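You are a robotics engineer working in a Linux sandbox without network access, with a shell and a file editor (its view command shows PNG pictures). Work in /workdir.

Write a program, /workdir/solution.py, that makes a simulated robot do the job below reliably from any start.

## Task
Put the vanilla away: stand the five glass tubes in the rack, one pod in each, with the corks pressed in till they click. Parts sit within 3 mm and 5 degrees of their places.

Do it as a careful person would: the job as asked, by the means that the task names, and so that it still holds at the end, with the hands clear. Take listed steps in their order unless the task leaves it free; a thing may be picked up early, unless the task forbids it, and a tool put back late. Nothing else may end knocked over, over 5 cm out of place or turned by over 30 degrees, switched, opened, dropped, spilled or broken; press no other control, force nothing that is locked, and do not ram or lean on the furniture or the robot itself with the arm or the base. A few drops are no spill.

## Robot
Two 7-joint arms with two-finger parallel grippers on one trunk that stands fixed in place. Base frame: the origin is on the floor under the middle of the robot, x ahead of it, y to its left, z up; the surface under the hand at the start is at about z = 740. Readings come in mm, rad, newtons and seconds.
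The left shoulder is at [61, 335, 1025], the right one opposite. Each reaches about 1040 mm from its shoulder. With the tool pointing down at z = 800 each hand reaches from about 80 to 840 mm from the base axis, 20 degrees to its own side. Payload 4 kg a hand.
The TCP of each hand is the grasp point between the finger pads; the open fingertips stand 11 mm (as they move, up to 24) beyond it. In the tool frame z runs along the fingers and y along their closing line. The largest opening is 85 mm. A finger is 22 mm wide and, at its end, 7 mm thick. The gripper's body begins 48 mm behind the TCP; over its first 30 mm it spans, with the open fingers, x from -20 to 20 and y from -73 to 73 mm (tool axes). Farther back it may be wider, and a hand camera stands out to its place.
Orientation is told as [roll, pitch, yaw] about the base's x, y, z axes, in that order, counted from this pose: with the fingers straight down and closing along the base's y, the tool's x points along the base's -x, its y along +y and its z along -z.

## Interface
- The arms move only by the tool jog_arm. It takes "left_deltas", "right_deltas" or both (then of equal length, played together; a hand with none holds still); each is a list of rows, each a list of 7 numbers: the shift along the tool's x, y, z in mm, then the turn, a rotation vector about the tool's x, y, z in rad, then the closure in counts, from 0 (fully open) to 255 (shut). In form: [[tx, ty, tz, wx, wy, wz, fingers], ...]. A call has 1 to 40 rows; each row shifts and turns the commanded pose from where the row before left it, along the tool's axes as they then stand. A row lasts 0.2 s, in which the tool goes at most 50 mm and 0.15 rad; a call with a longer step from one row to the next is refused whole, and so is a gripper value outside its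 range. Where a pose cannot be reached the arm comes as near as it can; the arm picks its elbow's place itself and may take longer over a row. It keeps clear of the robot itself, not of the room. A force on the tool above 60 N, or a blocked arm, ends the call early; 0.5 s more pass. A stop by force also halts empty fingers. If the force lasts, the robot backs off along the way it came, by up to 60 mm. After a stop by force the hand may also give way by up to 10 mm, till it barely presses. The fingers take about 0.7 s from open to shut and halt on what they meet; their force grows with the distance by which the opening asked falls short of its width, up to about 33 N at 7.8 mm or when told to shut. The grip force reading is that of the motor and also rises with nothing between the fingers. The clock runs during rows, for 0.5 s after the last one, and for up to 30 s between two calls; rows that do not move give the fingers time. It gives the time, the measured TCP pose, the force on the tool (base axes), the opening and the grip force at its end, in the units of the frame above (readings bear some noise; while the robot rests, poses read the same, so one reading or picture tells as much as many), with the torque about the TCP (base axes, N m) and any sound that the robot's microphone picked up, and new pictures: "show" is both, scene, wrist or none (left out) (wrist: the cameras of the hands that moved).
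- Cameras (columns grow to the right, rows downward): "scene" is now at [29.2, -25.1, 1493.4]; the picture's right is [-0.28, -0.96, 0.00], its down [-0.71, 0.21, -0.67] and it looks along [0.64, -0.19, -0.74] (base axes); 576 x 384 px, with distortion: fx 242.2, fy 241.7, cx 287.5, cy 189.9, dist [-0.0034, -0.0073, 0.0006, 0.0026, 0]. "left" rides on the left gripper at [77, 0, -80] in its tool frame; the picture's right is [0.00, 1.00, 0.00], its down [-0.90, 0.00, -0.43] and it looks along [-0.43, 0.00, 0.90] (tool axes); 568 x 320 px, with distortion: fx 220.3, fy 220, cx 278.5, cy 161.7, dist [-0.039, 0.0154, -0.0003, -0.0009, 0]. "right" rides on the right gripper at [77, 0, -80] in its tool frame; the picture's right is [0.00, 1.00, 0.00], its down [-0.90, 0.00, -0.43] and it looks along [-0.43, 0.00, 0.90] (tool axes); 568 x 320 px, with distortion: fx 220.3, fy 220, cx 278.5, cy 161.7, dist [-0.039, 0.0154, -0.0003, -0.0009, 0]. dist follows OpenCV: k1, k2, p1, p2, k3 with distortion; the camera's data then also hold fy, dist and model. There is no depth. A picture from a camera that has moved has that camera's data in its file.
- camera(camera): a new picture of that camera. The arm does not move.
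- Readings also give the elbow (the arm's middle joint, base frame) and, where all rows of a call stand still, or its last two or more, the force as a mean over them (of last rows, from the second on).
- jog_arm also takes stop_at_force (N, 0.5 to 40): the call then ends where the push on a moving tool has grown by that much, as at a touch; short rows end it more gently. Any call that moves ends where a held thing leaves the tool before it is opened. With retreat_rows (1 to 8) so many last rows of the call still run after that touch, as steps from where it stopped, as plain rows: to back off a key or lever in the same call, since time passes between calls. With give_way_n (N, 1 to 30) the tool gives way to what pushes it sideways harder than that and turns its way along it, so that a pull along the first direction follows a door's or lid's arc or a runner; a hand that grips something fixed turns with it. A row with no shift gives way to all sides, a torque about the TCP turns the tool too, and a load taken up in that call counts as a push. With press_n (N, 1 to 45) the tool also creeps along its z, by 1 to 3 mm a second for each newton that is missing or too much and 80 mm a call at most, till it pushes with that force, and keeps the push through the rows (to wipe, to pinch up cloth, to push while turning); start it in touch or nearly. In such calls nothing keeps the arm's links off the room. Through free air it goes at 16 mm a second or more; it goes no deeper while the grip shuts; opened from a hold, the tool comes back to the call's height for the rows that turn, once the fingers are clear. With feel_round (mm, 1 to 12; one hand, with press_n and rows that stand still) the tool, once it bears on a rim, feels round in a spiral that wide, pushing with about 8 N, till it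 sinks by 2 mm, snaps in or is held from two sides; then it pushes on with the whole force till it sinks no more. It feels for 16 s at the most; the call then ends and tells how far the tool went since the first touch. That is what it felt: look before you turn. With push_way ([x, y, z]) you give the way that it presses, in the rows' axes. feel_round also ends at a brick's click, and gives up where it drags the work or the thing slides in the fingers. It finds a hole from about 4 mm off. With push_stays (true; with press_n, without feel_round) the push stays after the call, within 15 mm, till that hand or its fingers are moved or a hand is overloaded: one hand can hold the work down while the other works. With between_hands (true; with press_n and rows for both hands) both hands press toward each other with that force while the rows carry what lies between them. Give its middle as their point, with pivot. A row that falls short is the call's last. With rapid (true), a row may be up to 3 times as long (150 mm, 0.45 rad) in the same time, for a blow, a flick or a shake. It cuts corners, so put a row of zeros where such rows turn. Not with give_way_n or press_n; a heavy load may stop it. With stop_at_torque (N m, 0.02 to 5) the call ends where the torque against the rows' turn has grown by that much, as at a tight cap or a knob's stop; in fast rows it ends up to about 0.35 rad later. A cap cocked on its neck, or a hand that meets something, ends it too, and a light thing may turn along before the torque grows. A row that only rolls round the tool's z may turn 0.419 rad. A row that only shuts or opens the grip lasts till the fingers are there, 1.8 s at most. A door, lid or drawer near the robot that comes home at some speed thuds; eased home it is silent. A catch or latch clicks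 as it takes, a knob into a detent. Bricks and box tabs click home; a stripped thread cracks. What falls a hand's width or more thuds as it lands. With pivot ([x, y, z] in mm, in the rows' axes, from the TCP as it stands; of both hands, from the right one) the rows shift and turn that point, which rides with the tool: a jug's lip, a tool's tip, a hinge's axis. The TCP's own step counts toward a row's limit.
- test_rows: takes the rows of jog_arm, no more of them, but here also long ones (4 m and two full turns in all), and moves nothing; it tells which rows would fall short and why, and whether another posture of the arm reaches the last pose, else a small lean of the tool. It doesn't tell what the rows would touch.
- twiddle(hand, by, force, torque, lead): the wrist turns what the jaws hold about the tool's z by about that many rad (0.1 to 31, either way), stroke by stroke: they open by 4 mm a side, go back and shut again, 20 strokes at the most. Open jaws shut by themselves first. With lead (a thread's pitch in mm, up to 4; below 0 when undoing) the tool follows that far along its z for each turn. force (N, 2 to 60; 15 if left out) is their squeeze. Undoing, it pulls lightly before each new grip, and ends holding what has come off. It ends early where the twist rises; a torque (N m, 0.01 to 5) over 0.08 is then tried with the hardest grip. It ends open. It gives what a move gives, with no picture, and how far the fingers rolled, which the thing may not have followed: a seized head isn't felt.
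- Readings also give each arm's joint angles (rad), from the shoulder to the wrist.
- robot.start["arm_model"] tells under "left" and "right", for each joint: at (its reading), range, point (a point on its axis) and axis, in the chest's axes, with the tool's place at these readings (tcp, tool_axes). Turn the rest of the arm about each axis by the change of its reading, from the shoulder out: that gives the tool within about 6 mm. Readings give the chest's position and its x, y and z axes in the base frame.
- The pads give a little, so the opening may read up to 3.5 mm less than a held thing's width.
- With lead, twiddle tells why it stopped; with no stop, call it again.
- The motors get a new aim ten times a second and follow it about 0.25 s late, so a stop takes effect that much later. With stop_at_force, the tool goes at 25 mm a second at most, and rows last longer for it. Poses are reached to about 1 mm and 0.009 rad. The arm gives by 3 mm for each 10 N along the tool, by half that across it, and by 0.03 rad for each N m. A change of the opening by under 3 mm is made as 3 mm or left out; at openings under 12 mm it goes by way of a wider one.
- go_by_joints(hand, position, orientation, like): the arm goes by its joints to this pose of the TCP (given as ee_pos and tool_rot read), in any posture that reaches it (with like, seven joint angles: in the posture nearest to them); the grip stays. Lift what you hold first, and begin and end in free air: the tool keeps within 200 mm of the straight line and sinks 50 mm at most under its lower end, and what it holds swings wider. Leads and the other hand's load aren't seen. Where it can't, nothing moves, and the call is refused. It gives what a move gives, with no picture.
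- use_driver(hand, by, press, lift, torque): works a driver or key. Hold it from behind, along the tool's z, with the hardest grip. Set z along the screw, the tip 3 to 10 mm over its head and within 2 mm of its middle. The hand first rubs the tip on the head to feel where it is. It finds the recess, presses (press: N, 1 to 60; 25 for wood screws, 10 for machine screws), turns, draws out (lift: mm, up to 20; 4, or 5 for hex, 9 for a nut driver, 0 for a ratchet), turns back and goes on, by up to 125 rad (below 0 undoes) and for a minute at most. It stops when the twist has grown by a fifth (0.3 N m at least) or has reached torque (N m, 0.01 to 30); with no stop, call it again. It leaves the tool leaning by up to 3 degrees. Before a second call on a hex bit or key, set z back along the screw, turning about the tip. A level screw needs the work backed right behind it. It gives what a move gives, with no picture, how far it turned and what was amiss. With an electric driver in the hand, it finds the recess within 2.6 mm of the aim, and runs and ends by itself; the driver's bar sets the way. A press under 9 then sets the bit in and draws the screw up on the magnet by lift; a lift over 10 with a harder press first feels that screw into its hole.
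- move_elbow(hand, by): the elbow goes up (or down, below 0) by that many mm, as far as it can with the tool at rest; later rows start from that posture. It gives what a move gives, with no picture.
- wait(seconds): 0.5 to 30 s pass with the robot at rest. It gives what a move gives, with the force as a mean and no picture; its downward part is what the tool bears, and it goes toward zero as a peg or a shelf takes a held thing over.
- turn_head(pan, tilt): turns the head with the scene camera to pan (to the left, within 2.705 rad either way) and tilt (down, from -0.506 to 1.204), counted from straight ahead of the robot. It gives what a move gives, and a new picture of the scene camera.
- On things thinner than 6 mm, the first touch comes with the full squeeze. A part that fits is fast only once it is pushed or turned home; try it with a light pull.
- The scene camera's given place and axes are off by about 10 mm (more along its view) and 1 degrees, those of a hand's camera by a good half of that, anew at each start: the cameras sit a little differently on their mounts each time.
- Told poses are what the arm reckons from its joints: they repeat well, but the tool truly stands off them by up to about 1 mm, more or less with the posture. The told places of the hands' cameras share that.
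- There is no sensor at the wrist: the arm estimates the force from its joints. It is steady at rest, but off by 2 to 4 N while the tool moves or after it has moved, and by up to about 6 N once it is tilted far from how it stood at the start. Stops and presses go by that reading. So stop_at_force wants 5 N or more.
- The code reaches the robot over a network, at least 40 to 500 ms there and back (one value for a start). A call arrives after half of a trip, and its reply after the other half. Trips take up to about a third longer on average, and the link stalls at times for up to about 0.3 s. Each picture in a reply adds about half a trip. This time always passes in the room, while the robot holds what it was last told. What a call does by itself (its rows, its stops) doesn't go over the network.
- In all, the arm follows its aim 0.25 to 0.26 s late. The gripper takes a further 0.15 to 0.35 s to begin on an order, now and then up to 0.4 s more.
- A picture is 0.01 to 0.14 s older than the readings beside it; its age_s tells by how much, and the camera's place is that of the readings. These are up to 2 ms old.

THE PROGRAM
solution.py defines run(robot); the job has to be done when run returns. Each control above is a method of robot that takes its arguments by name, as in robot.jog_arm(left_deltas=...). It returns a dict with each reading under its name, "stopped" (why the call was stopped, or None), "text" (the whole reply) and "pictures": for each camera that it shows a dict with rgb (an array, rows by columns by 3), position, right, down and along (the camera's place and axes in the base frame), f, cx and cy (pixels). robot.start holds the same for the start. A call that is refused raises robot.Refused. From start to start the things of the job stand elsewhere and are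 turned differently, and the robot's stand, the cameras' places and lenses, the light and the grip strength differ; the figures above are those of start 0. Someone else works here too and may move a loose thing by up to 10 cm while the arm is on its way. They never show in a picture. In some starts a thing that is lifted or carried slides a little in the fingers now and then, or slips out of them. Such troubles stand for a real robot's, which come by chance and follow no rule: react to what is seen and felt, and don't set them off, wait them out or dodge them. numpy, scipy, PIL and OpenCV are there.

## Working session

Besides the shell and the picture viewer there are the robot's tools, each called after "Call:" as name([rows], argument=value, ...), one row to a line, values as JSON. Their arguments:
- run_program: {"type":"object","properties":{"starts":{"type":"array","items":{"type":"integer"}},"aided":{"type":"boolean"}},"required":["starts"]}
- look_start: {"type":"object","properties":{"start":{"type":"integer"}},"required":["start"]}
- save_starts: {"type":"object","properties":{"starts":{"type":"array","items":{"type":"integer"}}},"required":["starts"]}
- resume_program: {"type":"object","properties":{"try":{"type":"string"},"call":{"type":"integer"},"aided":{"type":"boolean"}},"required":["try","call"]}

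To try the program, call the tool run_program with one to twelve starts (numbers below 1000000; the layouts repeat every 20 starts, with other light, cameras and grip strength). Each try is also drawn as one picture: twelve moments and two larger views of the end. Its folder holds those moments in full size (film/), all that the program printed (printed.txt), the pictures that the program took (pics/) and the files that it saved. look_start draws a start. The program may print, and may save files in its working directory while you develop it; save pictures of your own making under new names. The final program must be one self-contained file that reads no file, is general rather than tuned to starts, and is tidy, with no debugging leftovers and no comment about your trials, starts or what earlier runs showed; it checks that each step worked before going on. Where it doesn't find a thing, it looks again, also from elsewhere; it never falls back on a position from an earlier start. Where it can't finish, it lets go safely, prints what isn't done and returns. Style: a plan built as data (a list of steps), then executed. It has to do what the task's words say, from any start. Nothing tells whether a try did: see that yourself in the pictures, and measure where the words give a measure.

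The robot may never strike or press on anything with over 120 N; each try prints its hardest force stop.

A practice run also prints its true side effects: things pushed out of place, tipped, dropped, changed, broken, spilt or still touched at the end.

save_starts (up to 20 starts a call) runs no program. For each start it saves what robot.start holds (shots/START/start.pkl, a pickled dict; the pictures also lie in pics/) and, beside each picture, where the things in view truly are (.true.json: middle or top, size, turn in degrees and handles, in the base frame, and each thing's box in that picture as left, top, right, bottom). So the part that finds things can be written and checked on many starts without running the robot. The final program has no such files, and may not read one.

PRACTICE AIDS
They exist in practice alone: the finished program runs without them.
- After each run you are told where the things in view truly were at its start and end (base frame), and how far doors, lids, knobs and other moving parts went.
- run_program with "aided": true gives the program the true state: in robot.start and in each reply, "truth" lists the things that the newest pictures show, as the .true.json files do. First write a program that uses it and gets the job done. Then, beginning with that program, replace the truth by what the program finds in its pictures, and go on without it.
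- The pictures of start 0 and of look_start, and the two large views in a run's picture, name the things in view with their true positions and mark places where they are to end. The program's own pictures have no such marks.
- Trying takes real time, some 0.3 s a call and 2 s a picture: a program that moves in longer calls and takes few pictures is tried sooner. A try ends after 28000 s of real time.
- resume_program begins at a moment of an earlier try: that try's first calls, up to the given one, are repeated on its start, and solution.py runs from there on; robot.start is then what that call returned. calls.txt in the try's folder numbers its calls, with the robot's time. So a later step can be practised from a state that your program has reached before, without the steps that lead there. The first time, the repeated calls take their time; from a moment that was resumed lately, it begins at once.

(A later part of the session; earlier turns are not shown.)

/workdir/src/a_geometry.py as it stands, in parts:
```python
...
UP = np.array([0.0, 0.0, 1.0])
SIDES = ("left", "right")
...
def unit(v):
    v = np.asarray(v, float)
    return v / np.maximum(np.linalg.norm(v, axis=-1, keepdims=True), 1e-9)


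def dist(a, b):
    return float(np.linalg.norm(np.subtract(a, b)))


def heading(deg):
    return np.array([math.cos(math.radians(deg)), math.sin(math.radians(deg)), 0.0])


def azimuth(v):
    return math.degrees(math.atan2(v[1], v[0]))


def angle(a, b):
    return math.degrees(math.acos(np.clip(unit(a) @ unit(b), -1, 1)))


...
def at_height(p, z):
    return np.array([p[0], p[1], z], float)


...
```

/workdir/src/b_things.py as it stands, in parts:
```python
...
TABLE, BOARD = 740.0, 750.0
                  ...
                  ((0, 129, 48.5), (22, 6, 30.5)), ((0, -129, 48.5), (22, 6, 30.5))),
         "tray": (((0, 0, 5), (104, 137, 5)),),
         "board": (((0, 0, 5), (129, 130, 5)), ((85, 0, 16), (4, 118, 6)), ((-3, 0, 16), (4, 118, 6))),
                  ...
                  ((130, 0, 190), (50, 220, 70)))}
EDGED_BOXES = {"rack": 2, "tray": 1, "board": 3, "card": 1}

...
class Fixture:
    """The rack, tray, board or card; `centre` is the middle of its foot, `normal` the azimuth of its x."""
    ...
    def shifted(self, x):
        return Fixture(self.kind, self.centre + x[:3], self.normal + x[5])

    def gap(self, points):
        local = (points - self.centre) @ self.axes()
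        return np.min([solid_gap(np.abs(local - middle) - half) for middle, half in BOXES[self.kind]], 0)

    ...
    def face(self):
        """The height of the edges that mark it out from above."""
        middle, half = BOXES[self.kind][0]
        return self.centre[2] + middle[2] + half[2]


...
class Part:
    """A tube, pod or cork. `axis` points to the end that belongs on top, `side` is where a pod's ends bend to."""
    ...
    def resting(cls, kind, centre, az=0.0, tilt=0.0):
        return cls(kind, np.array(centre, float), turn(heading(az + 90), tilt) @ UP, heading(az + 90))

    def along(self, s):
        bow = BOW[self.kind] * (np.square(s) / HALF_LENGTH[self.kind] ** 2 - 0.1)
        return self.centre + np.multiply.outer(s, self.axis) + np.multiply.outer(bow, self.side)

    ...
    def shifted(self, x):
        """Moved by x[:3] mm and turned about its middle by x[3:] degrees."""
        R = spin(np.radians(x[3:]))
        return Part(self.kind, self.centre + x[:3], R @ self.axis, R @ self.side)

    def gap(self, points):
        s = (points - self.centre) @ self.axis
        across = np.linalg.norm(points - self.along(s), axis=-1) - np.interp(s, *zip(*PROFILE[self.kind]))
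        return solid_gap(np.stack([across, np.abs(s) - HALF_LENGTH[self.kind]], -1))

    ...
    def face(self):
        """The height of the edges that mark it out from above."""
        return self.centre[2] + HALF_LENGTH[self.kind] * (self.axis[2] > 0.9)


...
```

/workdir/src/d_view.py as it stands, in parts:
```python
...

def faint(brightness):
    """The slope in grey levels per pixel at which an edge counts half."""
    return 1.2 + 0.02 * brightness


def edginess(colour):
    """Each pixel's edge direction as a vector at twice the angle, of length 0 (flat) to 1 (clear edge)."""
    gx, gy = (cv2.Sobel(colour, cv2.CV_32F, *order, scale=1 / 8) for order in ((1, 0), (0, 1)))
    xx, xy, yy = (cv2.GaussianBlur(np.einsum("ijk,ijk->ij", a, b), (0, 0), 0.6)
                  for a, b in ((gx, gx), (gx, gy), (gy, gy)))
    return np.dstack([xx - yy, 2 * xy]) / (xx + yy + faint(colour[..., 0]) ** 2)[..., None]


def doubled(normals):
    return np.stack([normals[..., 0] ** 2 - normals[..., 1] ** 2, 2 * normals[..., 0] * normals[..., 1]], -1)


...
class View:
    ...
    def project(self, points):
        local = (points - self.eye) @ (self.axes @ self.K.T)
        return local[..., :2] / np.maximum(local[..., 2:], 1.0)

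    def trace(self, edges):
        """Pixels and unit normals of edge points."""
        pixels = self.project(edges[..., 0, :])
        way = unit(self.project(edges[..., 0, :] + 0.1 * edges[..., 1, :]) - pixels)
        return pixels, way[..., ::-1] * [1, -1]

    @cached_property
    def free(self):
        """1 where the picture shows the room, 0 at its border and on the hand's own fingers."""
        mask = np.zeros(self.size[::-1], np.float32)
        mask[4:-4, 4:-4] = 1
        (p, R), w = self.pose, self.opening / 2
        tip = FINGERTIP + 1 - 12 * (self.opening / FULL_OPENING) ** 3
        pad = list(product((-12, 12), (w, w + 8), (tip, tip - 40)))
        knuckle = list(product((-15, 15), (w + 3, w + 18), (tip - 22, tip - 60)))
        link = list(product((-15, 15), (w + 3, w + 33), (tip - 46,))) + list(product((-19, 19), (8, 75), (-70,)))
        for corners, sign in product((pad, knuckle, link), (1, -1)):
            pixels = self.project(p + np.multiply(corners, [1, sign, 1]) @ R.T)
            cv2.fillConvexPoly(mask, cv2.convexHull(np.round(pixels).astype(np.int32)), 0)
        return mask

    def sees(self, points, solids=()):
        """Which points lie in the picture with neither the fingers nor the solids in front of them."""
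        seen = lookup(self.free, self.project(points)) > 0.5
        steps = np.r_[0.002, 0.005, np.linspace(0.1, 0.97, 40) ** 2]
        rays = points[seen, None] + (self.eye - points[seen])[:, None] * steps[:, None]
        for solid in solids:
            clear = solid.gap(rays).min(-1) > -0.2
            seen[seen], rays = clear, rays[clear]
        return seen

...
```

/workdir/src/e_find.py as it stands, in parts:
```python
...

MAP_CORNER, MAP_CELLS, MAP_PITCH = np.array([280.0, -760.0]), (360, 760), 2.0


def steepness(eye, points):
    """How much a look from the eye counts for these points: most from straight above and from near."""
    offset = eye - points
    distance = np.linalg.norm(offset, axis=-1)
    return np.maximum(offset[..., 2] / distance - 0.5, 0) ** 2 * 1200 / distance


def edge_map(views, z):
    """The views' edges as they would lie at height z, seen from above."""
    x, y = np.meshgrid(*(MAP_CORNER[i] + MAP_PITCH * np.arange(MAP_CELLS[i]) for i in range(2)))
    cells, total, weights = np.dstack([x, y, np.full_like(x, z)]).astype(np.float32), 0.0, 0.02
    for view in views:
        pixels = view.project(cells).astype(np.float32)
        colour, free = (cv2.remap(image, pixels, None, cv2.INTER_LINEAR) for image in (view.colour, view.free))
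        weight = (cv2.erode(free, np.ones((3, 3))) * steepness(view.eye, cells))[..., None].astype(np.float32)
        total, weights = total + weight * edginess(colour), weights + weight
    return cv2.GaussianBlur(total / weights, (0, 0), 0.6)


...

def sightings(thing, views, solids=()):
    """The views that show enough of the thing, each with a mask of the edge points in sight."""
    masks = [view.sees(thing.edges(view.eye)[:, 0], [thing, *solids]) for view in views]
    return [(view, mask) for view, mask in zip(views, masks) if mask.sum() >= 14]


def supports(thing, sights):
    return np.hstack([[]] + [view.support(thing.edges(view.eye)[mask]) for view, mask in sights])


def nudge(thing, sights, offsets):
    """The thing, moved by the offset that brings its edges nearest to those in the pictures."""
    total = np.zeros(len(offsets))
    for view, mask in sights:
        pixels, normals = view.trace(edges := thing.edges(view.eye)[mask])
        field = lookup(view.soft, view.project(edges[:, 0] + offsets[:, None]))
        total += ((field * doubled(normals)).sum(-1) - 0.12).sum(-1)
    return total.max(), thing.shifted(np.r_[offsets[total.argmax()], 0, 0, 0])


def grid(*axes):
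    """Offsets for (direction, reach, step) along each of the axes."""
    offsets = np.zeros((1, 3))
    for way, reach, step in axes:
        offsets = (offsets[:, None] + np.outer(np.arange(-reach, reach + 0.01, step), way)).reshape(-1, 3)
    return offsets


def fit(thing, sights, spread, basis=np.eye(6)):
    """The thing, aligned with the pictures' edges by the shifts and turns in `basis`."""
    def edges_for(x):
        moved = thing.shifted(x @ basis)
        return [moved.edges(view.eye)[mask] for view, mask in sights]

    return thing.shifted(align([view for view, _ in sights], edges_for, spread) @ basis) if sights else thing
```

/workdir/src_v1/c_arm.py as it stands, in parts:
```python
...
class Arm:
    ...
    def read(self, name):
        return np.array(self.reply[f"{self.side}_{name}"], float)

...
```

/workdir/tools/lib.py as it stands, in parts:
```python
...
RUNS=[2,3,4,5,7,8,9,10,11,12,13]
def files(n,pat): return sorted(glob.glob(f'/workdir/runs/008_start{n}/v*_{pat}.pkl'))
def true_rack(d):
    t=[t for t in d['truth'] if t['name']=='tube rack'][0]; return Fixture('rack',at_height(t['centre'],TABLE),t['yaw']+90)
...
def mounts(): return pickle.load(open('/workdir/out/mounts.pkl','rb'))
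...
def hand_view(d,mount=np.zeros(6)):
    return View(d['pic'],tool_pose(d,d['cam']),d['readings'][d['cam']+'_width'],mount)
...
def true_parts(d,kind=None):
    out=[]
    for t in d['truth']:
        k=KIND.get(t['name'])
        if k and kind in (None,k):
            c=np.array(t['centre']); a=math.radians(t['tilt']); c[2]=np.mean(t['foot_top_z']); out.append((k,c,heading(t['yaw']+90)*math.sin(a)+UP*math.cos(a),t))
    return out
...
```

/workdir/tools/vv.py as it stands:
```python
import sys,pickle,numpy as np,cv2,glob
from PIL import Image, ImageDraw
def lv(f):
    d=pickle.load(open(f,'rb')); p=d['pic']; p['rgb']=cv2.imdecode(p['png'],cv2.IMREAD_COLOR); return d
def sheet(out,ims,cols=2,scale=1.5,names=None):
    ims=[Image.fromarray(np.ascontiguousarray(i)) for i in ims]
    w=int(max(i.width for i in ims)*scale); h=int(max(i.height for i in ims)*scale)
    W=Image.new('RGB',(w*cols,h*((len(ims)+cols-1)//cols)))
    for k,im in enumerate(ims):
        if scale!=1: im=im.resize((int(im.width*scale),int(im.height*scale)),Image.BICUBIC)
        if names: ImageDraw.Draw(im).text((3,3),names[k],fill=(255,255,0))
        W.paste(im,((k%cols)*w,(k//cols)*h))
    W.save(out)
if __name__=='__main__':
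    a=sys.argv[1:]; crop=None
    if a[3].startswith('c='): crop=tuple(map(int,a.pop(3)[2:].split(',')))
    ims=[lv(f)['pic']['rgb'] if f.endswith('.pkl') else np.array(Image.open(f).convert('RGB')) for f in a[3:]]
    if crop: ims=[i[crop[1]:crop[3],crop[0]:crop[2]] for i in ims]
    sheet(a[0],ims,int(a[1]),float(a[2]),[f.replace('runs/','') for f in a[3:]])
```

View /workdir/out/a.png

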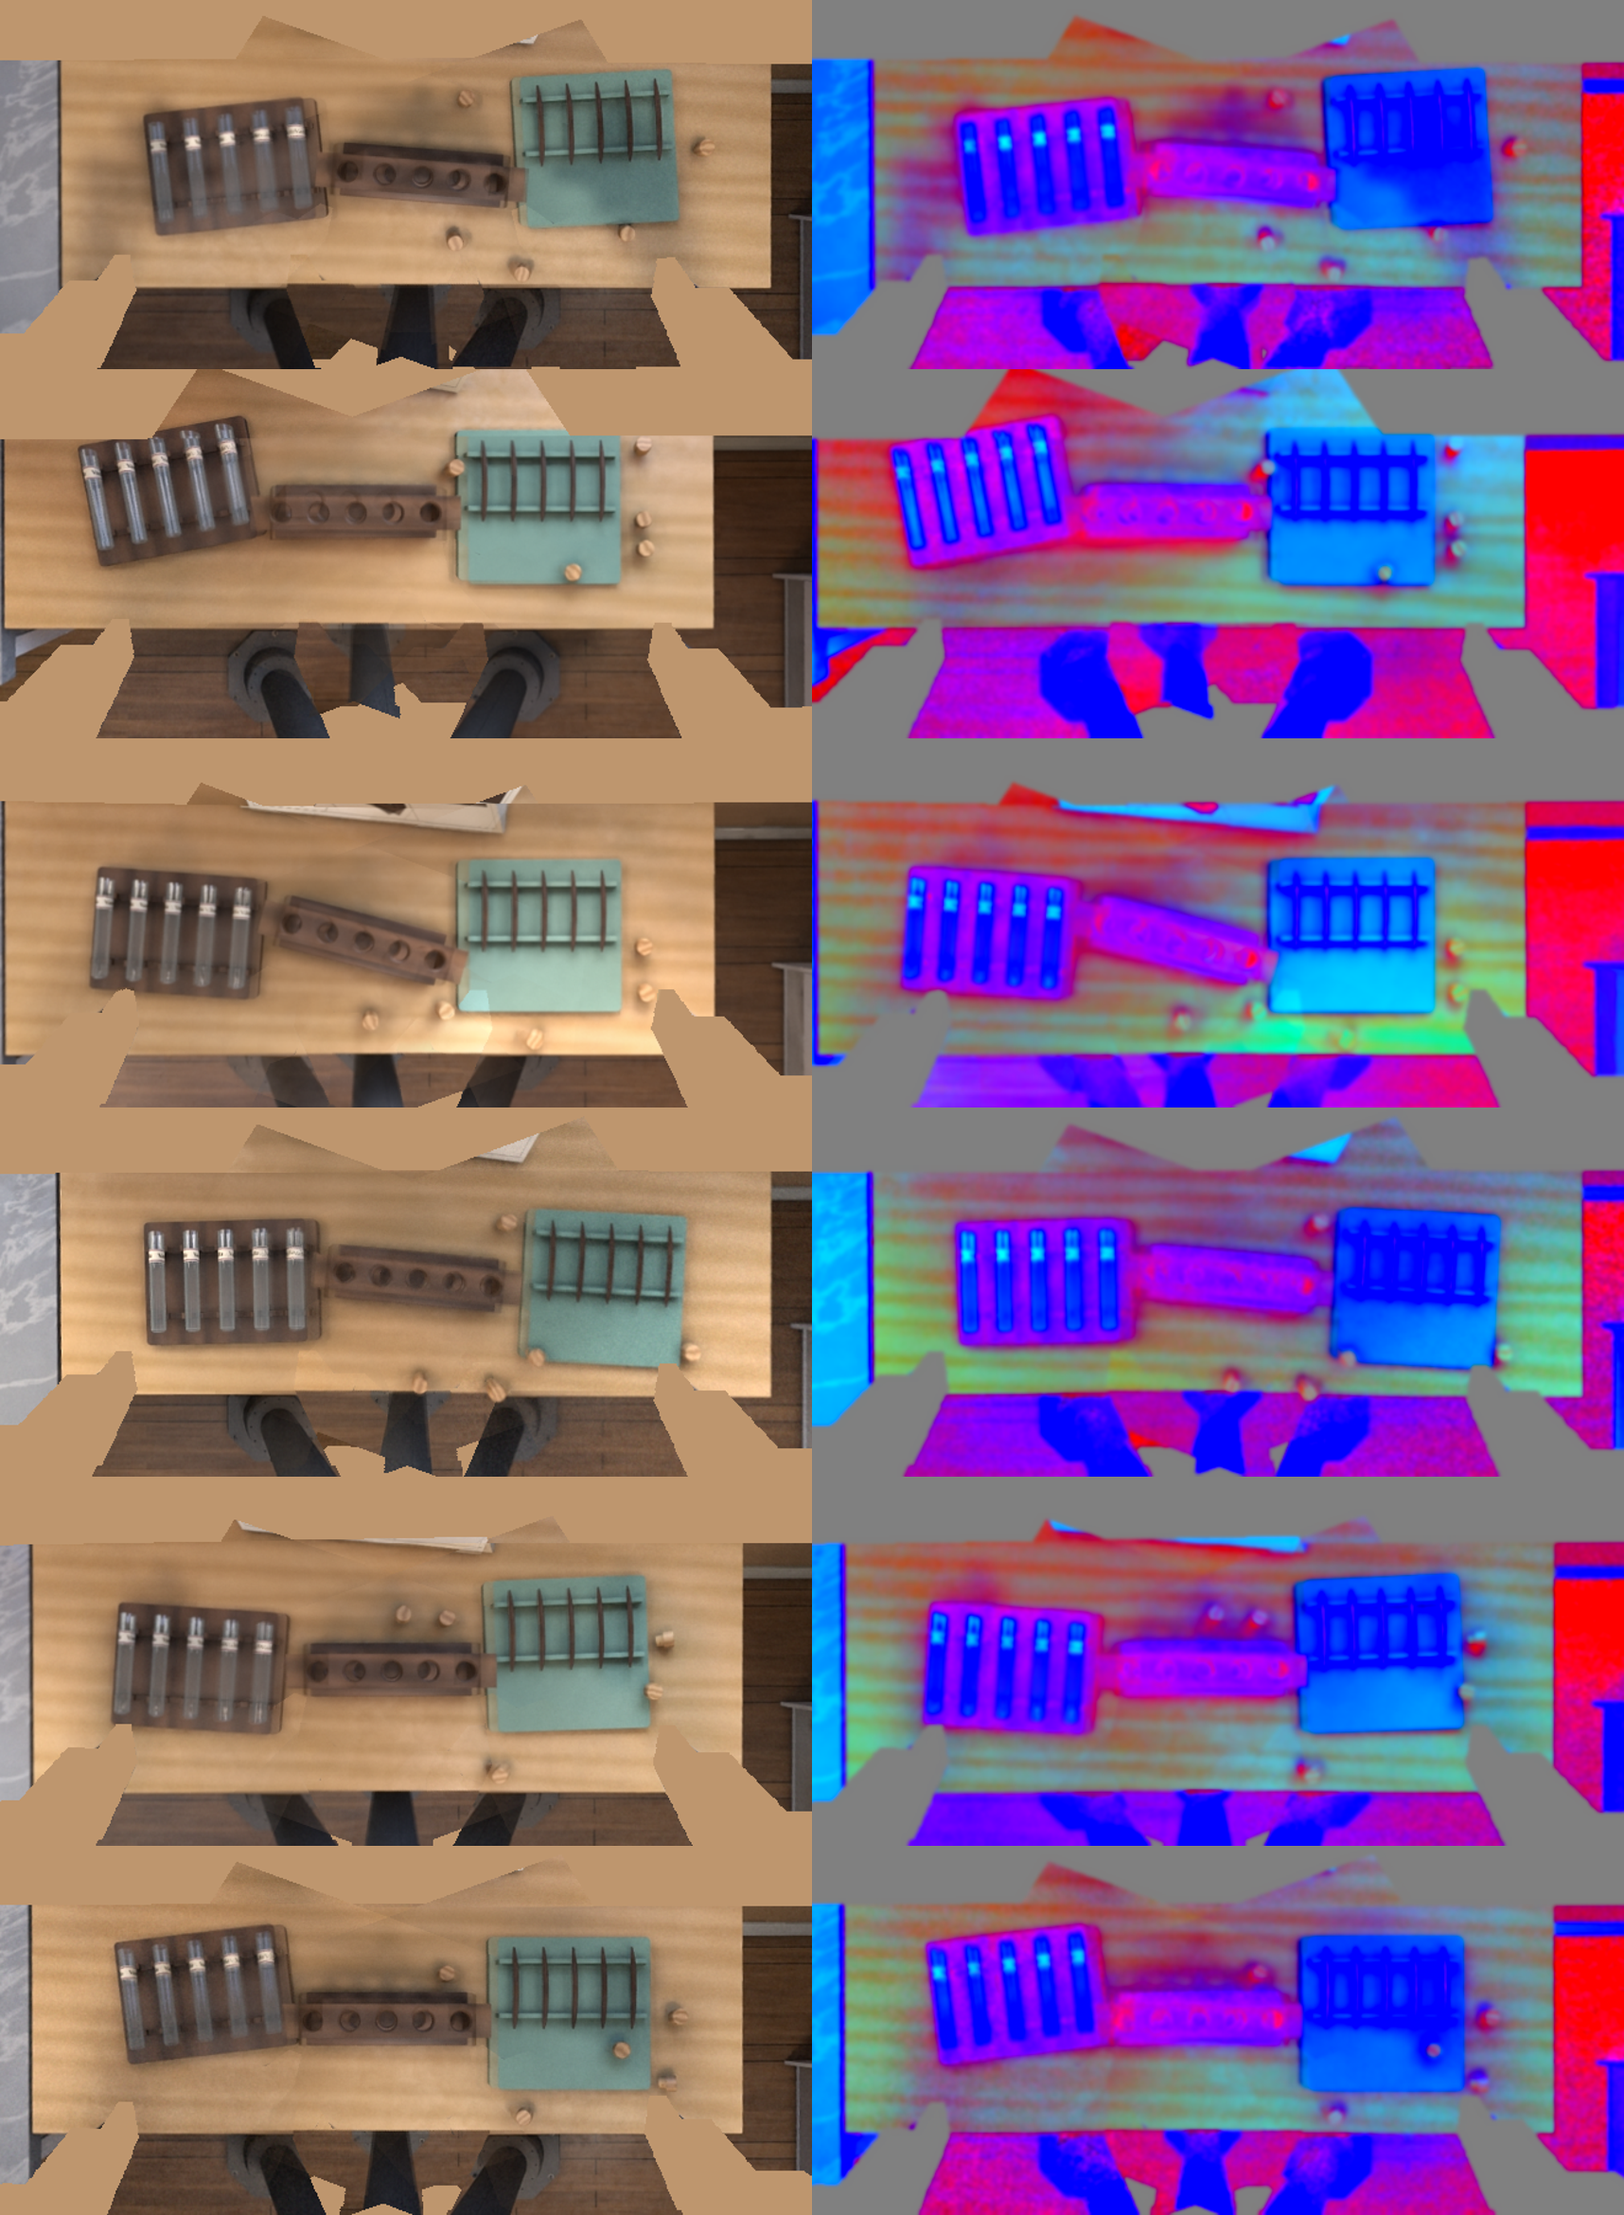

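```bash
cd /workdir; python3 - <<'EOF'
s=open('src/b_things.py').read()
s=s.replace('''         "tray": (((0''','''         "table": (((0, 0, -10), (350, 578, 10)),),
         "tray": (((0''').replace('{"rack": 2, "tray"','{"rack": 2, "table": 1, "tray"')
open('src/b_things.py','w').write(s)
s=open('src/e_find.py').read()
i=s.index('def edge_map'); j=s.index('def sightings')
s=s[:i]+'''def map_cells(z):
    x, y = np.meshgrid(*(MAP_CORNER[i] + MAP_PITCH * np.arange(MAP_CELLS[i]) for i in range(2)))
    return np.dstack([x, y, np.full_like(x, z)]).astype(np.float32)


def top_map(views, z):
    """The views laid together at height z: their edges, and their colours as logarithms against the table's."""
    cells, total, weights = map_cells(z), 0.0, 0.002
    for view in views:
        pixels = view.project(cells).astype(np.float32)
        colour, tint, free = (cv2.remap(image, pixels, None, cv2.INTER_LINEAR)
                              for image in (view.colour, view.tint, view.free))
        weight = (cv2.erode(free, np.ones((3, 3))) * steepness(view.eye, cells))[..., None].astype(np.float32)
        total, weights = total + weight * np.dstack([edginess(colour), tint]), weights + weight
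    return np.split(cv2.GaussianBlur(total / weights, (0, 0), 0.6), [2], axis=-1)


def likeness(kind, tint):
    """From 0 to 1, how much each cell looks like a tube's label, a pod or a cork."""
    light, redness, blueness = tint.mean(-1), tint[..., 0] - tint[..., 1], tint[..., 2] - tint[..., 1]
    if kind == "pod":
        return np.clip(cv2.morphologyEx(light, cv2.MORPH_BLACKHAT, np.ones((9, 9))) / 0.5, 0, 1)
    if kind == "tube":
        return np.clip(cv2.morphologyEx(tint[..., 2], cv2.MORPH_TOPHAT, np.ones((17, 17))) / 0.9, 0, 1)
    return np.clip(2 - np.hypot(redness - 0.03, blueness / 2) / 0.08, 0, 1) * np.clip(4 * light + 3, 0, 1)


def correlate(field, offsets, values):
    """For each cell, the mean product of the values and the field at these offsets from it."""
    cells = np.round(offsets[:, :2] / MAP_PITCH).astype(int)
    half = np.abs(cells).max(0)
    pattern = np.zeros((*(2 * half[::-1] + 1), field.shape[2]), np.float32)
    np.add.at(pattern, tuple((cells + half).T[::-1]), values / len(cells))
    return sum(cv2.filter2D(field[..., c], -1, pattern[..., c], borderType=cv2.BORDER_CONSTANT)
               for c in range(field.shape[2]))


def proposals(views, shapes, count, apart, allowed=1.0):
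    """The places where one of the shapes, each given at the origin, matches the views best, with their matches."""
    kind = shapes[0].kind
    maps = {z: top_map(views, z) for z in {round(shape.face()) for shape in shapes}}
    looks = {z: likeness(kind, tint)[..., None] for z, (_, tint) in maps.items() if kind in MARKS}
    best, which = np.zeros(MAP_CELLS[::-1]), np.zeros(MAP_CELLS[::-1], int)
    for i, shape in enumerate(shapes):
        z, edges = round(shape.face()), shape.edges(shape.centre + UP * 1e4)
        edges = edges[(np.abs(edges[:, 0, 2] - z) < 7) & (np.abs(edges[:, 1, 2]) < 0.8)]
        match = allowed * correlate(maps[z][0], edges[:, 0], -doubled(unit(edges[:, 1, :2])))
        if looks:
            places, aside = MARKS[kind]
            marks = shape.along(np.array(places))[:, None] + np.outer(aside, shape.side)
            match *= correlate(looks[z], marks.reshape(-1, 3), np.ones((1, 1)))
        which[match > best], best = i, np.maximum(best, match)
    found = []
    for _ in range(count):
        row, column = np.unravel_index(best.argmax(), best.shape)
        place = MAP_CORNER + MAP_PITCH * np.array([column, row])
        found.append((float(best[row, column]), shapes[which[row, column]].shifted(np.r_[place, 0, 0, 0, 0])))
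        cv2.circle(best, (int(column), int(row)), round(apart / MAP_PITCH), 0.0, -1)
    return found


'''+s[j:]
s=s.replace('(360, 760), 2.0\n','''(360, 760), 2.0
MARKS = {"tube": ((38, 41, 44, 47), (-7, -3, 0, 3, 7)), "pod": (tuple(range(-56, 57, 4)), (0,)),
         "cork": ((-6, 0, 6), (-7, 0, 7))}
''')
open('src/e_find.py','w').write(s)
s=open('src/d_view.py').read()
s=s.replace('''    def sees(self''','''    @cached_property
    def tint(self):
        """The colours as logarithms against the table's, which is the brightest large patch of a warm colour."""
        logs = np.log(np.maximum(self.rgb, 0) + 6)
        warm = logs[(logs[..., 0] - logs[..., 2] > 0.25) & (self.free > 0)]
        return logs - (np.median(warm[warm.sum(1) >= np.median(warm.sum(1))], 0) if len(warm) else logs.mean((0, 1)))

    def sees(self''')
open('src/d_view.py','w').write(s)
EOF
cat > /tmp/f1.py <<'EOF'
exec(open('/workdir/tools/lib.py').read())
M=mounts(); ims=[]
O=np.array([0,0,TABLE])
SH={'table':[Fixture('table',O,a) for a in np.arange(-6,7,1)],
'tube':[Part.resting('tube',(0,0,z),a,90) for a in range(0,360,4) for z in (766.5,752)],
'pod':[Part.resting('pod',(0,0,z),a,90) for a in range(0,360,4) for z in (764.5,747)],
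'cork':[Part.resting('cork',(0,0,z),0,0) for z in (753.5,763.5)]+[Part.resting('cork',(0,0,756),a,80) for a in range(0,360,20)]}
for n in RUNS:
    V=[hand_view(lv(f),M[n,s]) for s in SIDES for f in files(n,'survey_'+s)+files(n,'calib_'+s)[:3]]
    D=lv(files(n,'survey_scene')[0])
    m,table=proposals(V,SH['table'],1,30)[0]; print(n,'table %.2f'%m,table.centre,table.normal)
    ok=(table.gap(map_cells(730))<-8)
    for kind in sys.argv[1:]:
        t=time.time()
        T=true_parts(D,kind); P=proposals(V,SH[kind],10,{'cork':24,'pod':30,'tube':35}[kind],ok)
        print(n,kind,len(T),' '.join('%.2f:%.0f'%(m,min(dist(p.centre[:2],t[1][:2]) for t in T)) for m,p in P),'%.1fs'%(time.time()-t))
EOF
python3 /tmp/f1.py tube pod cork | sort -s -k2,2
```

```text
2 cork 5 0.77:1 0.65:0 0.53:1 0.47:158 0.45:1 0.39:5 0.39:714 0.32:172 0.28:263 0.28:690 1.5s
3 cork 5 0.58:1 0.55:1 0.46:1 0.43:1 0.42:3 0.42:241 0.41:180 0.35:234 0.33:204 0.32:215 1.4s
4 cork 5 0.87:1 0.59:2 0.49:1 0.44:0 0.41:23 0.39:4 0.37:617 0.31:27 0.29:109 0.29:628 1.3s
5 cork 5 0.85:2 0.65:3 0.64:1 0.46:2 0.45:32 0.41:24 0.39:155 0.35:23 0.35:367 0.33:27 1.1s
7 cork 5 0.61:1 0.48:6 0.44:4 0.41:4 0.41:24 0.38:595 0.38:391 0.38:22 0.37:2 0.32:27 1.2s
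8 cork 5 0.62:0 0.60:6 0.53:1 0.53:1 0.44:136 0.43:1 0.42:374 0.39:193 0.35:331 0.35:436 1.1s
9 cork 5 0.71:5 0.66:1 0.55:1 0.54:1 0.46:2 0.40:400 0.38:722 0.38:29 0.32:332 0.31:32 1.2s
10 cork 5 0.83:2 0.54:1 0.53:0 0.49:0 0.42:108 0.39:524 0.34:482 0.33:94 0.32:381 0.32:547 1.2s
11 cork 5 0.57:0 0.54:1 0.52:1 0.45:185 0.38:13 0.35:23 0.34:201 0.33:1 0.30:439 0.30:131 1.2s
12 cork 5 0.81:2 0.72:2 0.53:2 0.48:1 0.37:3 0.35:24 0.33:96 0.32:201 0.30:37 0.29:96 1.2s
13 cork 5 0.86:1 0.48:1 0.47:1 0.47:0 0.38:714 0.35:2 0.30:33 0.30:673 0.30:42 0.30:250 1.3s
2 pod 5 0.84:824 0.83:803 0.81:816 0.81:810 0.81:803 0.81:801 0.81:806 0.81:801 0.76:1 0.76:1 8.1s
3 pod 5 0.76:638 0.76:3 0.76:0 0.75:646 0.74:3 0.72:3 0.69:41 0.67:1 0.65:645 0.54:36 7.8s
4 pod 5 0.84:823 0.83:797 0.82:815 0.81:802 0.81:798 0.81:807 0.81:796 0.69:12 0.66:173 0.64:5 7.5s
5 pod 5 0.65:3 0.65:2 0.64:2 0.64:2 0.63:3 0.59:114 0.59:662 0.59:647 0.55:58 0.54:42 6.9s
7 pod 5 0.85:804 0.83:794 0.82:786 0.81:798 0.81:790 0.81:786 0.81:788 0.79:792 0.71:40 0.68:0 6.8s
8 pod 5 0.81:660 0.81:666 0.66:667 0.66:3 0.65:666 0.65:2 0.63:3 0.62:3 0.62:1 0.58:61 6.4s
9 pod 5 0.85:809 0.83:792 0.82:793 0.82:802 0.82:797 0.82:790 0.81:790 0.72:0 0.71:0 0.70:0 6.2s
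10 pod 5 0.78:653 0.76:648 0.72:1 0.72:1 0.71:1 0.70:2 0.70:1 0.66:386 0.59:659 0.57:648 6.3s
11 pod 5 0.85:805 0.84:789 0.82:787 0.82:794 0.82:790 0.82:785 0.82:785 0.81:797 0.70:2 0.70:2 6.7s
12 pod 5 0.76:668 0.73:664 0.72:107 0.71:45 0.66:0 0.66:11 0.66:1 0.66:2 0.66:1 0.65:77 6.5s
13 pod 5 0.85:810 0.84:795 0.82:804 0.82:794 0.82:792 0.82:798 0.82:793 0.81:0 0.80:0 0.80:0 6.5s
2 table 0.34 [748.  82. 740.] 0.0
3 table 0.35 [750. -62. 740.] 0.0
4 table 0.35 [750.  82. 740.] 0.0
5 table 0.36 [798.  40. 740.] 0.0
7 table 0.35 [698.  80. 740.] 0.0
8 table 0.32 [750. -62. 740.] 0.0
9 table 0.32 [748.  30. 740.] 0.0
10 table 0.35 [700. -60. 740.] 0.0
11 table 0.34 [700.  30. 740.] 0.0
12 table 0.34 [700. -62. 740.] 0.0
13 table 0.33 [748.  34. 740.] 0.0
2 tube 5 0.82:2 0.76:1 0.74:3 0.72:1 0.71:0 0.50:36 0.50:39 0.43:245 0.41:302 0.40:37 8.3s
3 tube 5 0.84:1 0.75:3 0.66:1 0.63:3 0.60:3 0.49:38 0.48:35 0.43:793 0.40:326 0.40:41 7.9s
4 tube 5 0.83:2 0.82:2 0.80:2 0.80:0 0.76:0 0.50:35 0.48:37 0.46:34 0.45:34 0.38:38 7.6s
5 tube 5 0.88:1 0.86:2 0.85:1 0.82:2 0.81:1 0.69:34 0.65:37 0.64:36 0.60:36 0.59:39 7.2s
7 tube 5 0.81:1 0.77:3 0.74:2 0.74:2 0.66:1 0.46:33 0.45:35 0.42:34 0.41:34 0.38:285 7.1s
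8 tube 5 0.87:2 0.84:2 0.79:1 0.75:1 0.74:2 0.49:38 0.46:38 0.42:35 0.39:36 0.39:318 6.4s
9 tube 5 0.87:1 0.85:1 0.81:1 0.77:2 0.74:0 0.55:35 0.52:36 0.52:37 0.43:36 0.41:36 6.3s
10 tube 5 0.86:0 0.85:1 0.81:1 0.78:0 0.77:1 0.53:37 0.50:36 0.46:36 0.45:39 0.44:75 6.3s
11 tube 5 0.84:1 0.82:1 0.78:1 0.71:1 0.70:1 0.59:618 0.54:35 0.52:35 0.49:35 0.44:615 6.7s
12 tube 5 0.89:1 0.85:0 0.83:1 0.78:1 0.75:1 0.50:35 0.46:36 0.45:38 0.39:36 0.39:36 6.4s
13 tube 5 0.83:1 0.81:1 0.74:1 0.72:0 0.71:0 0.46:37 0.45:36 0.41:35 0.40:39 0.37:36 6.7s
```

```bash
cd /workdir; sed -i 's/(350, 578, 10)/(350, 600, 10)/' src/b_things.py
cat >> src/e_find.py <<'EOF'


def resting_ways(kind, place, levels, azimuths):
    """The ways in which a part can rest at this place, on one of the levels, with its top toward the azimuths."""
    heights = {"tube": ((90, 12.0), (90, 16.5)), "pod": ((90, 2.5), (90, 14.5)),
               "cork": ((0, 13.5), (180, 13.5), (90, 13.3), (67, 13.1))}[kind]
    return [Part.resting(kind, at_height(place, level + height), az, tilt) for level in levels
            for tilt, height in heights for az in (azimuths if tilt % 180 else azimuths[:1])]


def identify(rivals, views, solids, reach):
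    """The rival that the views bear out best once it is aligned with them, and its mean support."""
    nudged = []
    for rival in rivals:
        way = heading(azimuth(rival.side) - 90)
        offsets = grid((way, reach, 1.5 if rival.kind == "cork" else 3.0), (np.cross(UP, way), reach, 1.5))
        nudged.append(nudge(rival, sightings(rival, views, solids), offsets))
    results = []
    for _, rival in sorted(nudged, key=lambda entry: -entry[0])[:4]:
        spread = [3, 3, 1.5, 0.01, 0.01, 0.01] if abs(rival.axis[2]) > 0.9 else [3, 3, 1.5, 0.3, 0.3, 6]
        rival = fit(rival, sightings(rival, views, solids), spread)
        support = supports(rival, sightings(rival, views, solids))
        results.append(((support - 0.15).sum(), support.sum() / (len(support) + 3), rival))
    return max(results, key=lambda entry: entry[0])[:0:-1]
EOF
cat > /tmp/f3.py <<'EOF'
exec(open('/workdir/tools/lib.py').read())
M=mounts(); ims=[]
O=np.array([0,0,TABLE])
SH={'table':[Fixture('table',O,a) for a in np.arange(-6,7,1)],
'tube':[Part.resting('tube',(0,0,z),a,90) for a in range(0,360,4) for z in (766.5,752)],
'pod':[Part.resting('pod',(0,0,z),a,90) for a in range(0,360,4) for z in (764.5,747)],
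'cork':[Part.resting('cork',(0,0,z),0,0) for z in (753.5,763.5)]+[Part.resting('cork',(0,0,756),a,80) for a in range(0,360,20)]}
for n in RUNS:
    V=[hand_view(lv(f),M[n,s]) for s in SIDES for f in files(n,'survey_'+s)+files(n,'calib_'+s)[:3]]
    D=lv(files(n,'survey_scene')[0]); rack=true_rack(D)
    m,table=proposals(V,SH['table'],1,30)[0]; #print(n,'table %.2f'%m,table.centre,table.normal)
    ok=(table.gap(map_cells(730))<-8)&(rack.gap(map_cells(750))>5)
    for kind in sys.argv[1:]:
        t=time.time(); out=[]
        T=true_parts(D,kind); P=proposals(V,SH[kind],9,{'cork':24,'pod':30,'tube':35}[kind],ok)
        for m,p in P:
            VV=sorted([v for v in V if v.sees(p.centre[None],[rack])[0]],key=lambda v:-steepness(v.eye,p.centre))[:3]
            a=azimuth(p.side)-90
            Q,s=identify(resting_ways(kind,p.centre,(TABLE,BOARD),list(range(0,360,30)) if kind=='cork' else [a,a+180]),VV,[rack],6)
            tt=min(T,key=lambda t:dist(Q.centre,t[1])); e=dist(Q.centre,tt[1])
            out.append('%.2f/%.2f:%s'%(m,s,'%.0f,%.0f'%(e,angle(Q.axis,tt[2])) if e<15 else 'X'))
        print(n,kind,' '.join(out),'%.1fs'%(time.time()-t))
EOF
python3 /tmp/f3.py tube pod cork | sort -s -k2,2
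```

```text
2 cork 0.77/0.80:1,0 0.65/0.42:1,0 0.53/0.49:1,0 0.47/0.21:X 0.45/0.51:1,0 0.39/0.31:1,0 0.39/0.31:X 0.32/0.40:X 0.28/0.19:X 4.9s
3 cork 0.58/0.65:1,0 0.55/0.44:12,0 0.46/0.57:1,0 0.43/0.52:1,0 0.42/0.30:3,90 0.42/0.32:X 0.41/0.21:X 0.35/0.22:X 0.33/0.24:X 5.3s
4 cork 0.87/0.61:2,0 0.59/0.51:10,180 0.49/0.44:12,0 0.44/0.47:1,0 0.41/0.28:X 0.39/0.49:2,9 0.37/0.31:X 0.31/0.33:X 0.30/0.21:X 4.1s
5 cork 0.85/0.66:1,0 0.65/0.58:1,0 0.64/0.55:2,0 0.46/0.43:1,0 0.45/0.19:X 0.41/0.22:X 0.41/0.21:X 0.39/0.35:X 0.35/0.23:X 4.2s
7 cork 0.61/0.60:1,0 0.48/0.34:1,0 0.44/0.42:10,0 0.41/0.54:1,0 0.41/0.27:X 0.38/0.31:X 0.38/0.32:X 0.38/0.28:X 0.37/0.30:7,90 4.8s
8 cork 0.62/0.52:1,0 0.60/0.48:10,180 0.53/0.54:1,0 0.53/0.40:11,180 0.44/0.34:X 0.43/0.61:1,0 0.42/0.30:X 0.39/0.23:X 0.35/0.32:X 5.0s
9 cork 0.71/0.43:9,0 0.66/0.71:1,0 0.55/0.41:1,0 0.54/0.52:1,0 0.46/0.36:6,90 0.45/0.35:X 0.40/0.31:X 0.38/0.30:X 0.38/0.19:X 5.2s
10 cork 0.83/0.77:1,0 0.54/0.47:1,0 0.53/0.45:1,0 0.49/0.40:0,0 0.42/0.25:X 0.39/0.18:X 0.34/0.24:X 0.33/0.13:X 0.32/0.27:X 5.3s
11 cork 0.57/0.54:1,0 0.54/0.55:1,0 0.52/0.56:1,0 0.45/0.18:X 0.38/0.42:12,114 0.35/0.16:X 0.34/0.41:X 0.33/0.45:0,0 0.30/0.29:X 4.7s
12 cork 0.81/0.77:1,0 0.72/0.68:1,0 0.53/0.50:1,0 0.48/0.57:1,0 0.37/0.35:12,67 0.35/0.28:X 0.33/0.19:X 0.32/0.40:X 0.30/0.17:X 4.7s
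13 cork 0.86/0.75:1,0 0.48/0.54:0,0 0.47/0.41:6,180 0.47/0.50:0,0 0.43/0.36:X 0.38/0.30:X 0.35/0.36:12,98 0.30/0.17:X 0.30/0.15:X 4.1s
2 pod 0.84/0.56:X 0.83/0.45:X 0.81/0.55:X 0.81/0.50:X 0.81/0.55:X 0.81/0.49:X 0.81/0.49:X 0.81/0.48:X 0.76/0.74:1,0 7.9s
3 pod 0.84/0.66:X 0.84/0.54:X 0.82/0.59:X 0.82/0.66:X 0.82/0.60:X 0.82/0.64:X 0.81/0.54:X 0.76/0.71:X 0.76/0.79:1,0 7.3s
4 pod 0.84/0.53:X 0.83/0.44:X 0.82/0.54:X 0.81/0.48:X 0.81/0.53:X 0.81/0.53:X 0.81/0.48:X 0.69/0.72:3,0 0.66/0.76:X 7.9s
5 pod 0.85/0.51:X 0.82/0.45:X 0.81/0.47:X 0.81/0.49:X 0.81/0.46:X 0.81/0.49:X 0.65/0.69:2,0 0.65/0.74:1,0 0.64/0.68:2,0 7.8s
7 pod 0.85/0.60:X 0.83/0.50:X 0.82/0.55:X 0.81/0.60:X 0.81/0.59:X 0.81/0.51:X 0.81/0.48:X 0.80/0.62:X 0.79/0.45:X 7.7s
8 pod 0.86/0.68:X 0.85/0.52:X 0.83/0.67:X 0.83/0.54:X 0.83/0.62:X 0.83/0.55:X 0.81/0.71:X 0.81/0.72:X 0.79/0.62:X 7.9s
9 pod 0.85/0.60:X 0.83/0.50:X 0.82/0.55:X 0.82/0.60:X 0.82/0.54:X 0.82/0.53:X 0.81/0.55:X 0.72/0.75:2,0 0.71/0.73:1,0 8.0s
10 pod 0.85/0.65:X 0.85/0.53:X 0.83/0.60:X 0.83/0.65:X 0.83/0.53:X 0.82/0.55:X 0.82/0.51:X 0.78/0.72:X 0.76/0.75:X 7.3s
11 pod 0.85/0.62:X 0.84/0.52:X 0.82/0.55:X 0.82/0.59:X 0.82/0.54:X 0.82/0.59:X 0.82/0.54:X 0.81/0.60:X 0.70/0.76:1,0 7.0s
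12 pod 0.86/0.66:X 0.85/0.52:X 0.83/0.52:X 0.83/0.63:X 0.83/0.51:X 0.83/0.59:X 0.81/0.54:X 0.76/0.64:X 0.73/0.60:X 7.6s
13 pod 0.85/0.56:X 0.84/0.53:X 0.82/0.56:X 0.82/0.52:X 0.82/0.51:X 0.82/0.52:X 0.82/0.50:X 0.81/0.76:1,0 0.80/0.78:1,0 7.8s
2 tube 0.82/0.66:1,0 0.76/0.69:1,0 0.74/0.66:1,0 0.72/0.67:1,0 0.71/0.66:1,0 0.50/0.29:X 0.50/0.19:X 0.43/0.26:X 0.41/0.09:X 9.7s
3 tube 0.84/0.64:1,0 0.75/0.56:2,0 0.66/0.61:1,0 0.63/0.61:1,0 0.60/0.58:1,0 0.49/0.25:X 0.48/0.36:X 0.43/0.09:X 0.40/0.15:X 8.8s
4 tube 0.83/0.66:3,0 0.82/0.69:3,0 0.80/0.65:4,0 0.80/0.64:3,0 0.76/0.65:2,0 0.50/0.35:X 0.48/0.34:X 0.46/0.33:X 0.45/0.35:X 9.1s
5 tube 0.88/0.67:1,0 0.86/0.73:1,0 0.85/0.73:1,0 0.82/0.73:1,0 0.81/0.76:1,0 0.69/0.49:X 0.65/0.35:X 0.64/0.41:X 0.60/0.44:X 9.1s
7 tube 0.81/0.57:3,0 0.77/0.62:2,0 0.74/0.61:1,0 0.74/0.60:1,0 0.66/0.60:2,0 0.46/0.28:X 0.45/0.26:X 0.42/0.32:X 0.41/0.30:X 8.8s
8 tube 0.87/0.70:4,0 0.84/0.67:2,1 0.79/0.58:2,1 0.75/0.55:2,0 0.74/0.56:3,0 0.49/0.29:X 0.46/0.34:X 0.42/0.28:X 0.39/0.27:X 9.4s
9 tube 0.87/0.59:2,0 0.85/0.52:3,0 0.81/0.71:1,0 0.77/0.66:1,0 0.74/0.65:1,0 0.55/0.35:X 0.52/0.26:X 0.52/0.32:X 0.43/0.39:X 9.0s
10 tube 0.86/0.68:2,0 0.85/0.65:1,0 0.81/0.63:1,0 0.78/0.71:1,0 0.77/0.74:1,0 0.53/0.29:X 0.50/0.24:X 0.46/0.42:X 0.45/0.34:X 9.1s
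11 tube 0.84/0.59:1,0 0.82/0.63:0,0 0.78/0.51:1,0 0.71/0.51:3,0 0.70/0.54:3,0 0.59/0.32:X 0.54/0.25:X 0.52/0.32:X 0.49/0.25:X 8.6s
12 tube 0.89/0.52:0,0 0.85/0.46:1,0 0.83/0.57:1,0 0.78/0.69:1,0 0.75/0.68:1,0 0.50/0.26:X 0.46/0.25:X 0.45/0.36:X 0.39/0.42:X 8.8s
13 tube 0.83/0.60:1,0 0.81/0.67:1,0 0.74/0.61:2,0 0.72/0.61:1,0 0.71/0.62:1,0 0.46/0.30:X 0.45/0.34:X 0.41/0.38:X 0.40/0.10:X 8.7s
```

```bash
cd /workdir; python3 - <<'EOF'
s=open('src/d_view.py').read()
s=s.replace('''    return np.dstack([xx - yy, 2 * xy]) / (xx + yy + faint(colour[..., 0]) ** 2)[..., None]
''','''    slope = np.sqrt(xx + yy) + 1e-3
    crest = np.maximum(slope - cv2.GaussianBlur(slope, (0, 0), 2.0), 0)
    strength = crest / (crest + RIDGE[0] * faint(colour[..., 0]) + RIDGE[1] * slope)
    return np.dstack([xx - yy, 2 * xy]) * (strength / slope ** 2)[..., None]
''').replace('def faint(','RIDGE = [0.25, 0.05]\ndef faint(')
open('src/d_view.py','w').write(s)
EOF
cat > /tmp/f4.py <<'EOF'
exec(open('/workdir/tools/lib.py').read())
M=mounts(); ims=[]
O=np.array([0,0,TABLE])
for n in (4,8):
    V=[hand_view(lv(f),M[n,s]) for s in SIDES for f in files(n,'survey_'+s)+files(n,'calib_'+s)[:3]]
    m,t=top_map(V,740); a=np.arctan2(m[...,1],m[...,0])
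    im=cv2.cvtColor(np.dstack([(a/np.pi+1)*90,np.full_like(a,200),np.linalg.norm(m,axis=-1)*300]).clip(0,255).astype(np.uint8),cv2.COLOR_HSV2RGB)
    mm,table=proposals(V,[Fixture('table',O,a) for a in np.arange(-6,7,1)],1,30)[0]; print(mm,table)
    im2=(np.exp(t)*[190,150,110]).clip(0,255).astype(np.uint8); g=table.gap(map_cells(730)); im2[np.abs(g)<1.1]=(0,255,0)
    ims+=[i.transpose(1,0,2)[::-1,::-1][70:] for i in (im,im2)]
sheet('out/a.png',ims,1,1.6)
EOF
python3 /tmp/f4.py; sed -i 's/support - 0.15/support - 0.1/; s/sum(-1) - 0.12/sum(-1) - 0.06/' src/e_find.py; python3 /tmp/f3.py cork
```

```text
0.31538522243499756 Fixture(kind='table', centre=array([750.,  58., 740.]), normal=np.float64(0.0))
0.2983981668949127 Fixture(kind='table', centre=array([750., -40., 740.]), normal=np.float64(0.0))
2 cork 0.48/0.55:1,0 0.39/0.26:1,0 0.37/0.28:1,0 0.32/0.17:X 0.28/0.28:X 0.27/0.15:1,0 0.26/0.26:1,0 0.22/0.17:X 0.21/0.13:X 4.2s
3 cork 0.36/0.37:1,0 0.36/0.25:3,0 0.33/0.23:X 0.29/0.17:X 0.25/0.30:1,0 0.24/0.28:1,0 0.24/0.17:X 0.22/0.16:X 0.22/0.13:X 5.0s
4 cork 0.67/0.37:2,0 0.36/0.30:10,180 0.30/0.24:X 0.27/0.28:1,0 0.24/0.30:X 0.23/0.11:X 0.23/0.16:X 0.23/0.10:X 0.22/0.31:2,9 4.5s
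5 cork 0.61/0.45:1,0 0.47/0.38:2,0 0.44/0.33:1,0 0.33/0.15:X 0.31/0.20:X 0.29/0.22:1,0 0.27/0.23:X 0.21/0.11:X 0.21/0.14:X 4.6s
7 cork 0.39/0.34:1,0 0.32/0.23:5,180 0.29/0.21:X 0.28/0.17:5,180 0.26/0.24:X 0.25/0.30:1,0 0.22/0.13:X 0.21/0.12:X 0.21/0.13:X 4.6s
8 cork 0.40/0.30:1,0 0.36/0.30:8,180 0.33/0.23:X 0.30/0.30:1,0 0.30/0.20:11,180 0.26/0.38:1,0 0.24/0.14:X 0.23/0.22:X 0.22/0.18:X 4.5s
9 cork 0.51/0.28:3,0 0.45/0.43:1,0 0.34/0.24:1,0 0.33/0.28:X 0.33/0.29:1,0 0.29/0.30:X 0.29/0.21:X 0.27/0.23:6,90 0.24/0.17:X 4.8s
10 cork 0.60/0.52:1,0 0.36/0.22:1,0 0.30/0.16:X 0.30/0.24:0,0 0.29/0.25:1,0 0.23/0.22:X 0.20/0.11:X 0.20/0.14:X 0.20/0.14:X 5.5s
11 cork 0.40/0.32:1,0 0.34/0.28:1,0 0.31/0.36:1,0 0.29/0.16:X 0.23/0.26:1,2 0.22/0.10:X 0.21/0.12:X 0.21/0.19:X 0.21/0.12:X 5.1s
12 cork 0.58/0.56:1,0 0.49/0.47:1,0 0.31/0.32:1,0 0.27/0.27:1,0 0.22/0.13:X 0.21/0.21:13,67 0.21/0.10:X 0.20/0.12:X 0.20/0.12:X 4.9s
13 cork 0.63/0.53:1,0 0.35/0.29:X 0.30/0.27:X 0.30/0.28:0,0 0.29/0.22:10,180 0.27/0.31:0,0 0.22/0.13:X 0.21/0.22:6,98 0.21/0.14:X 4.3s
```

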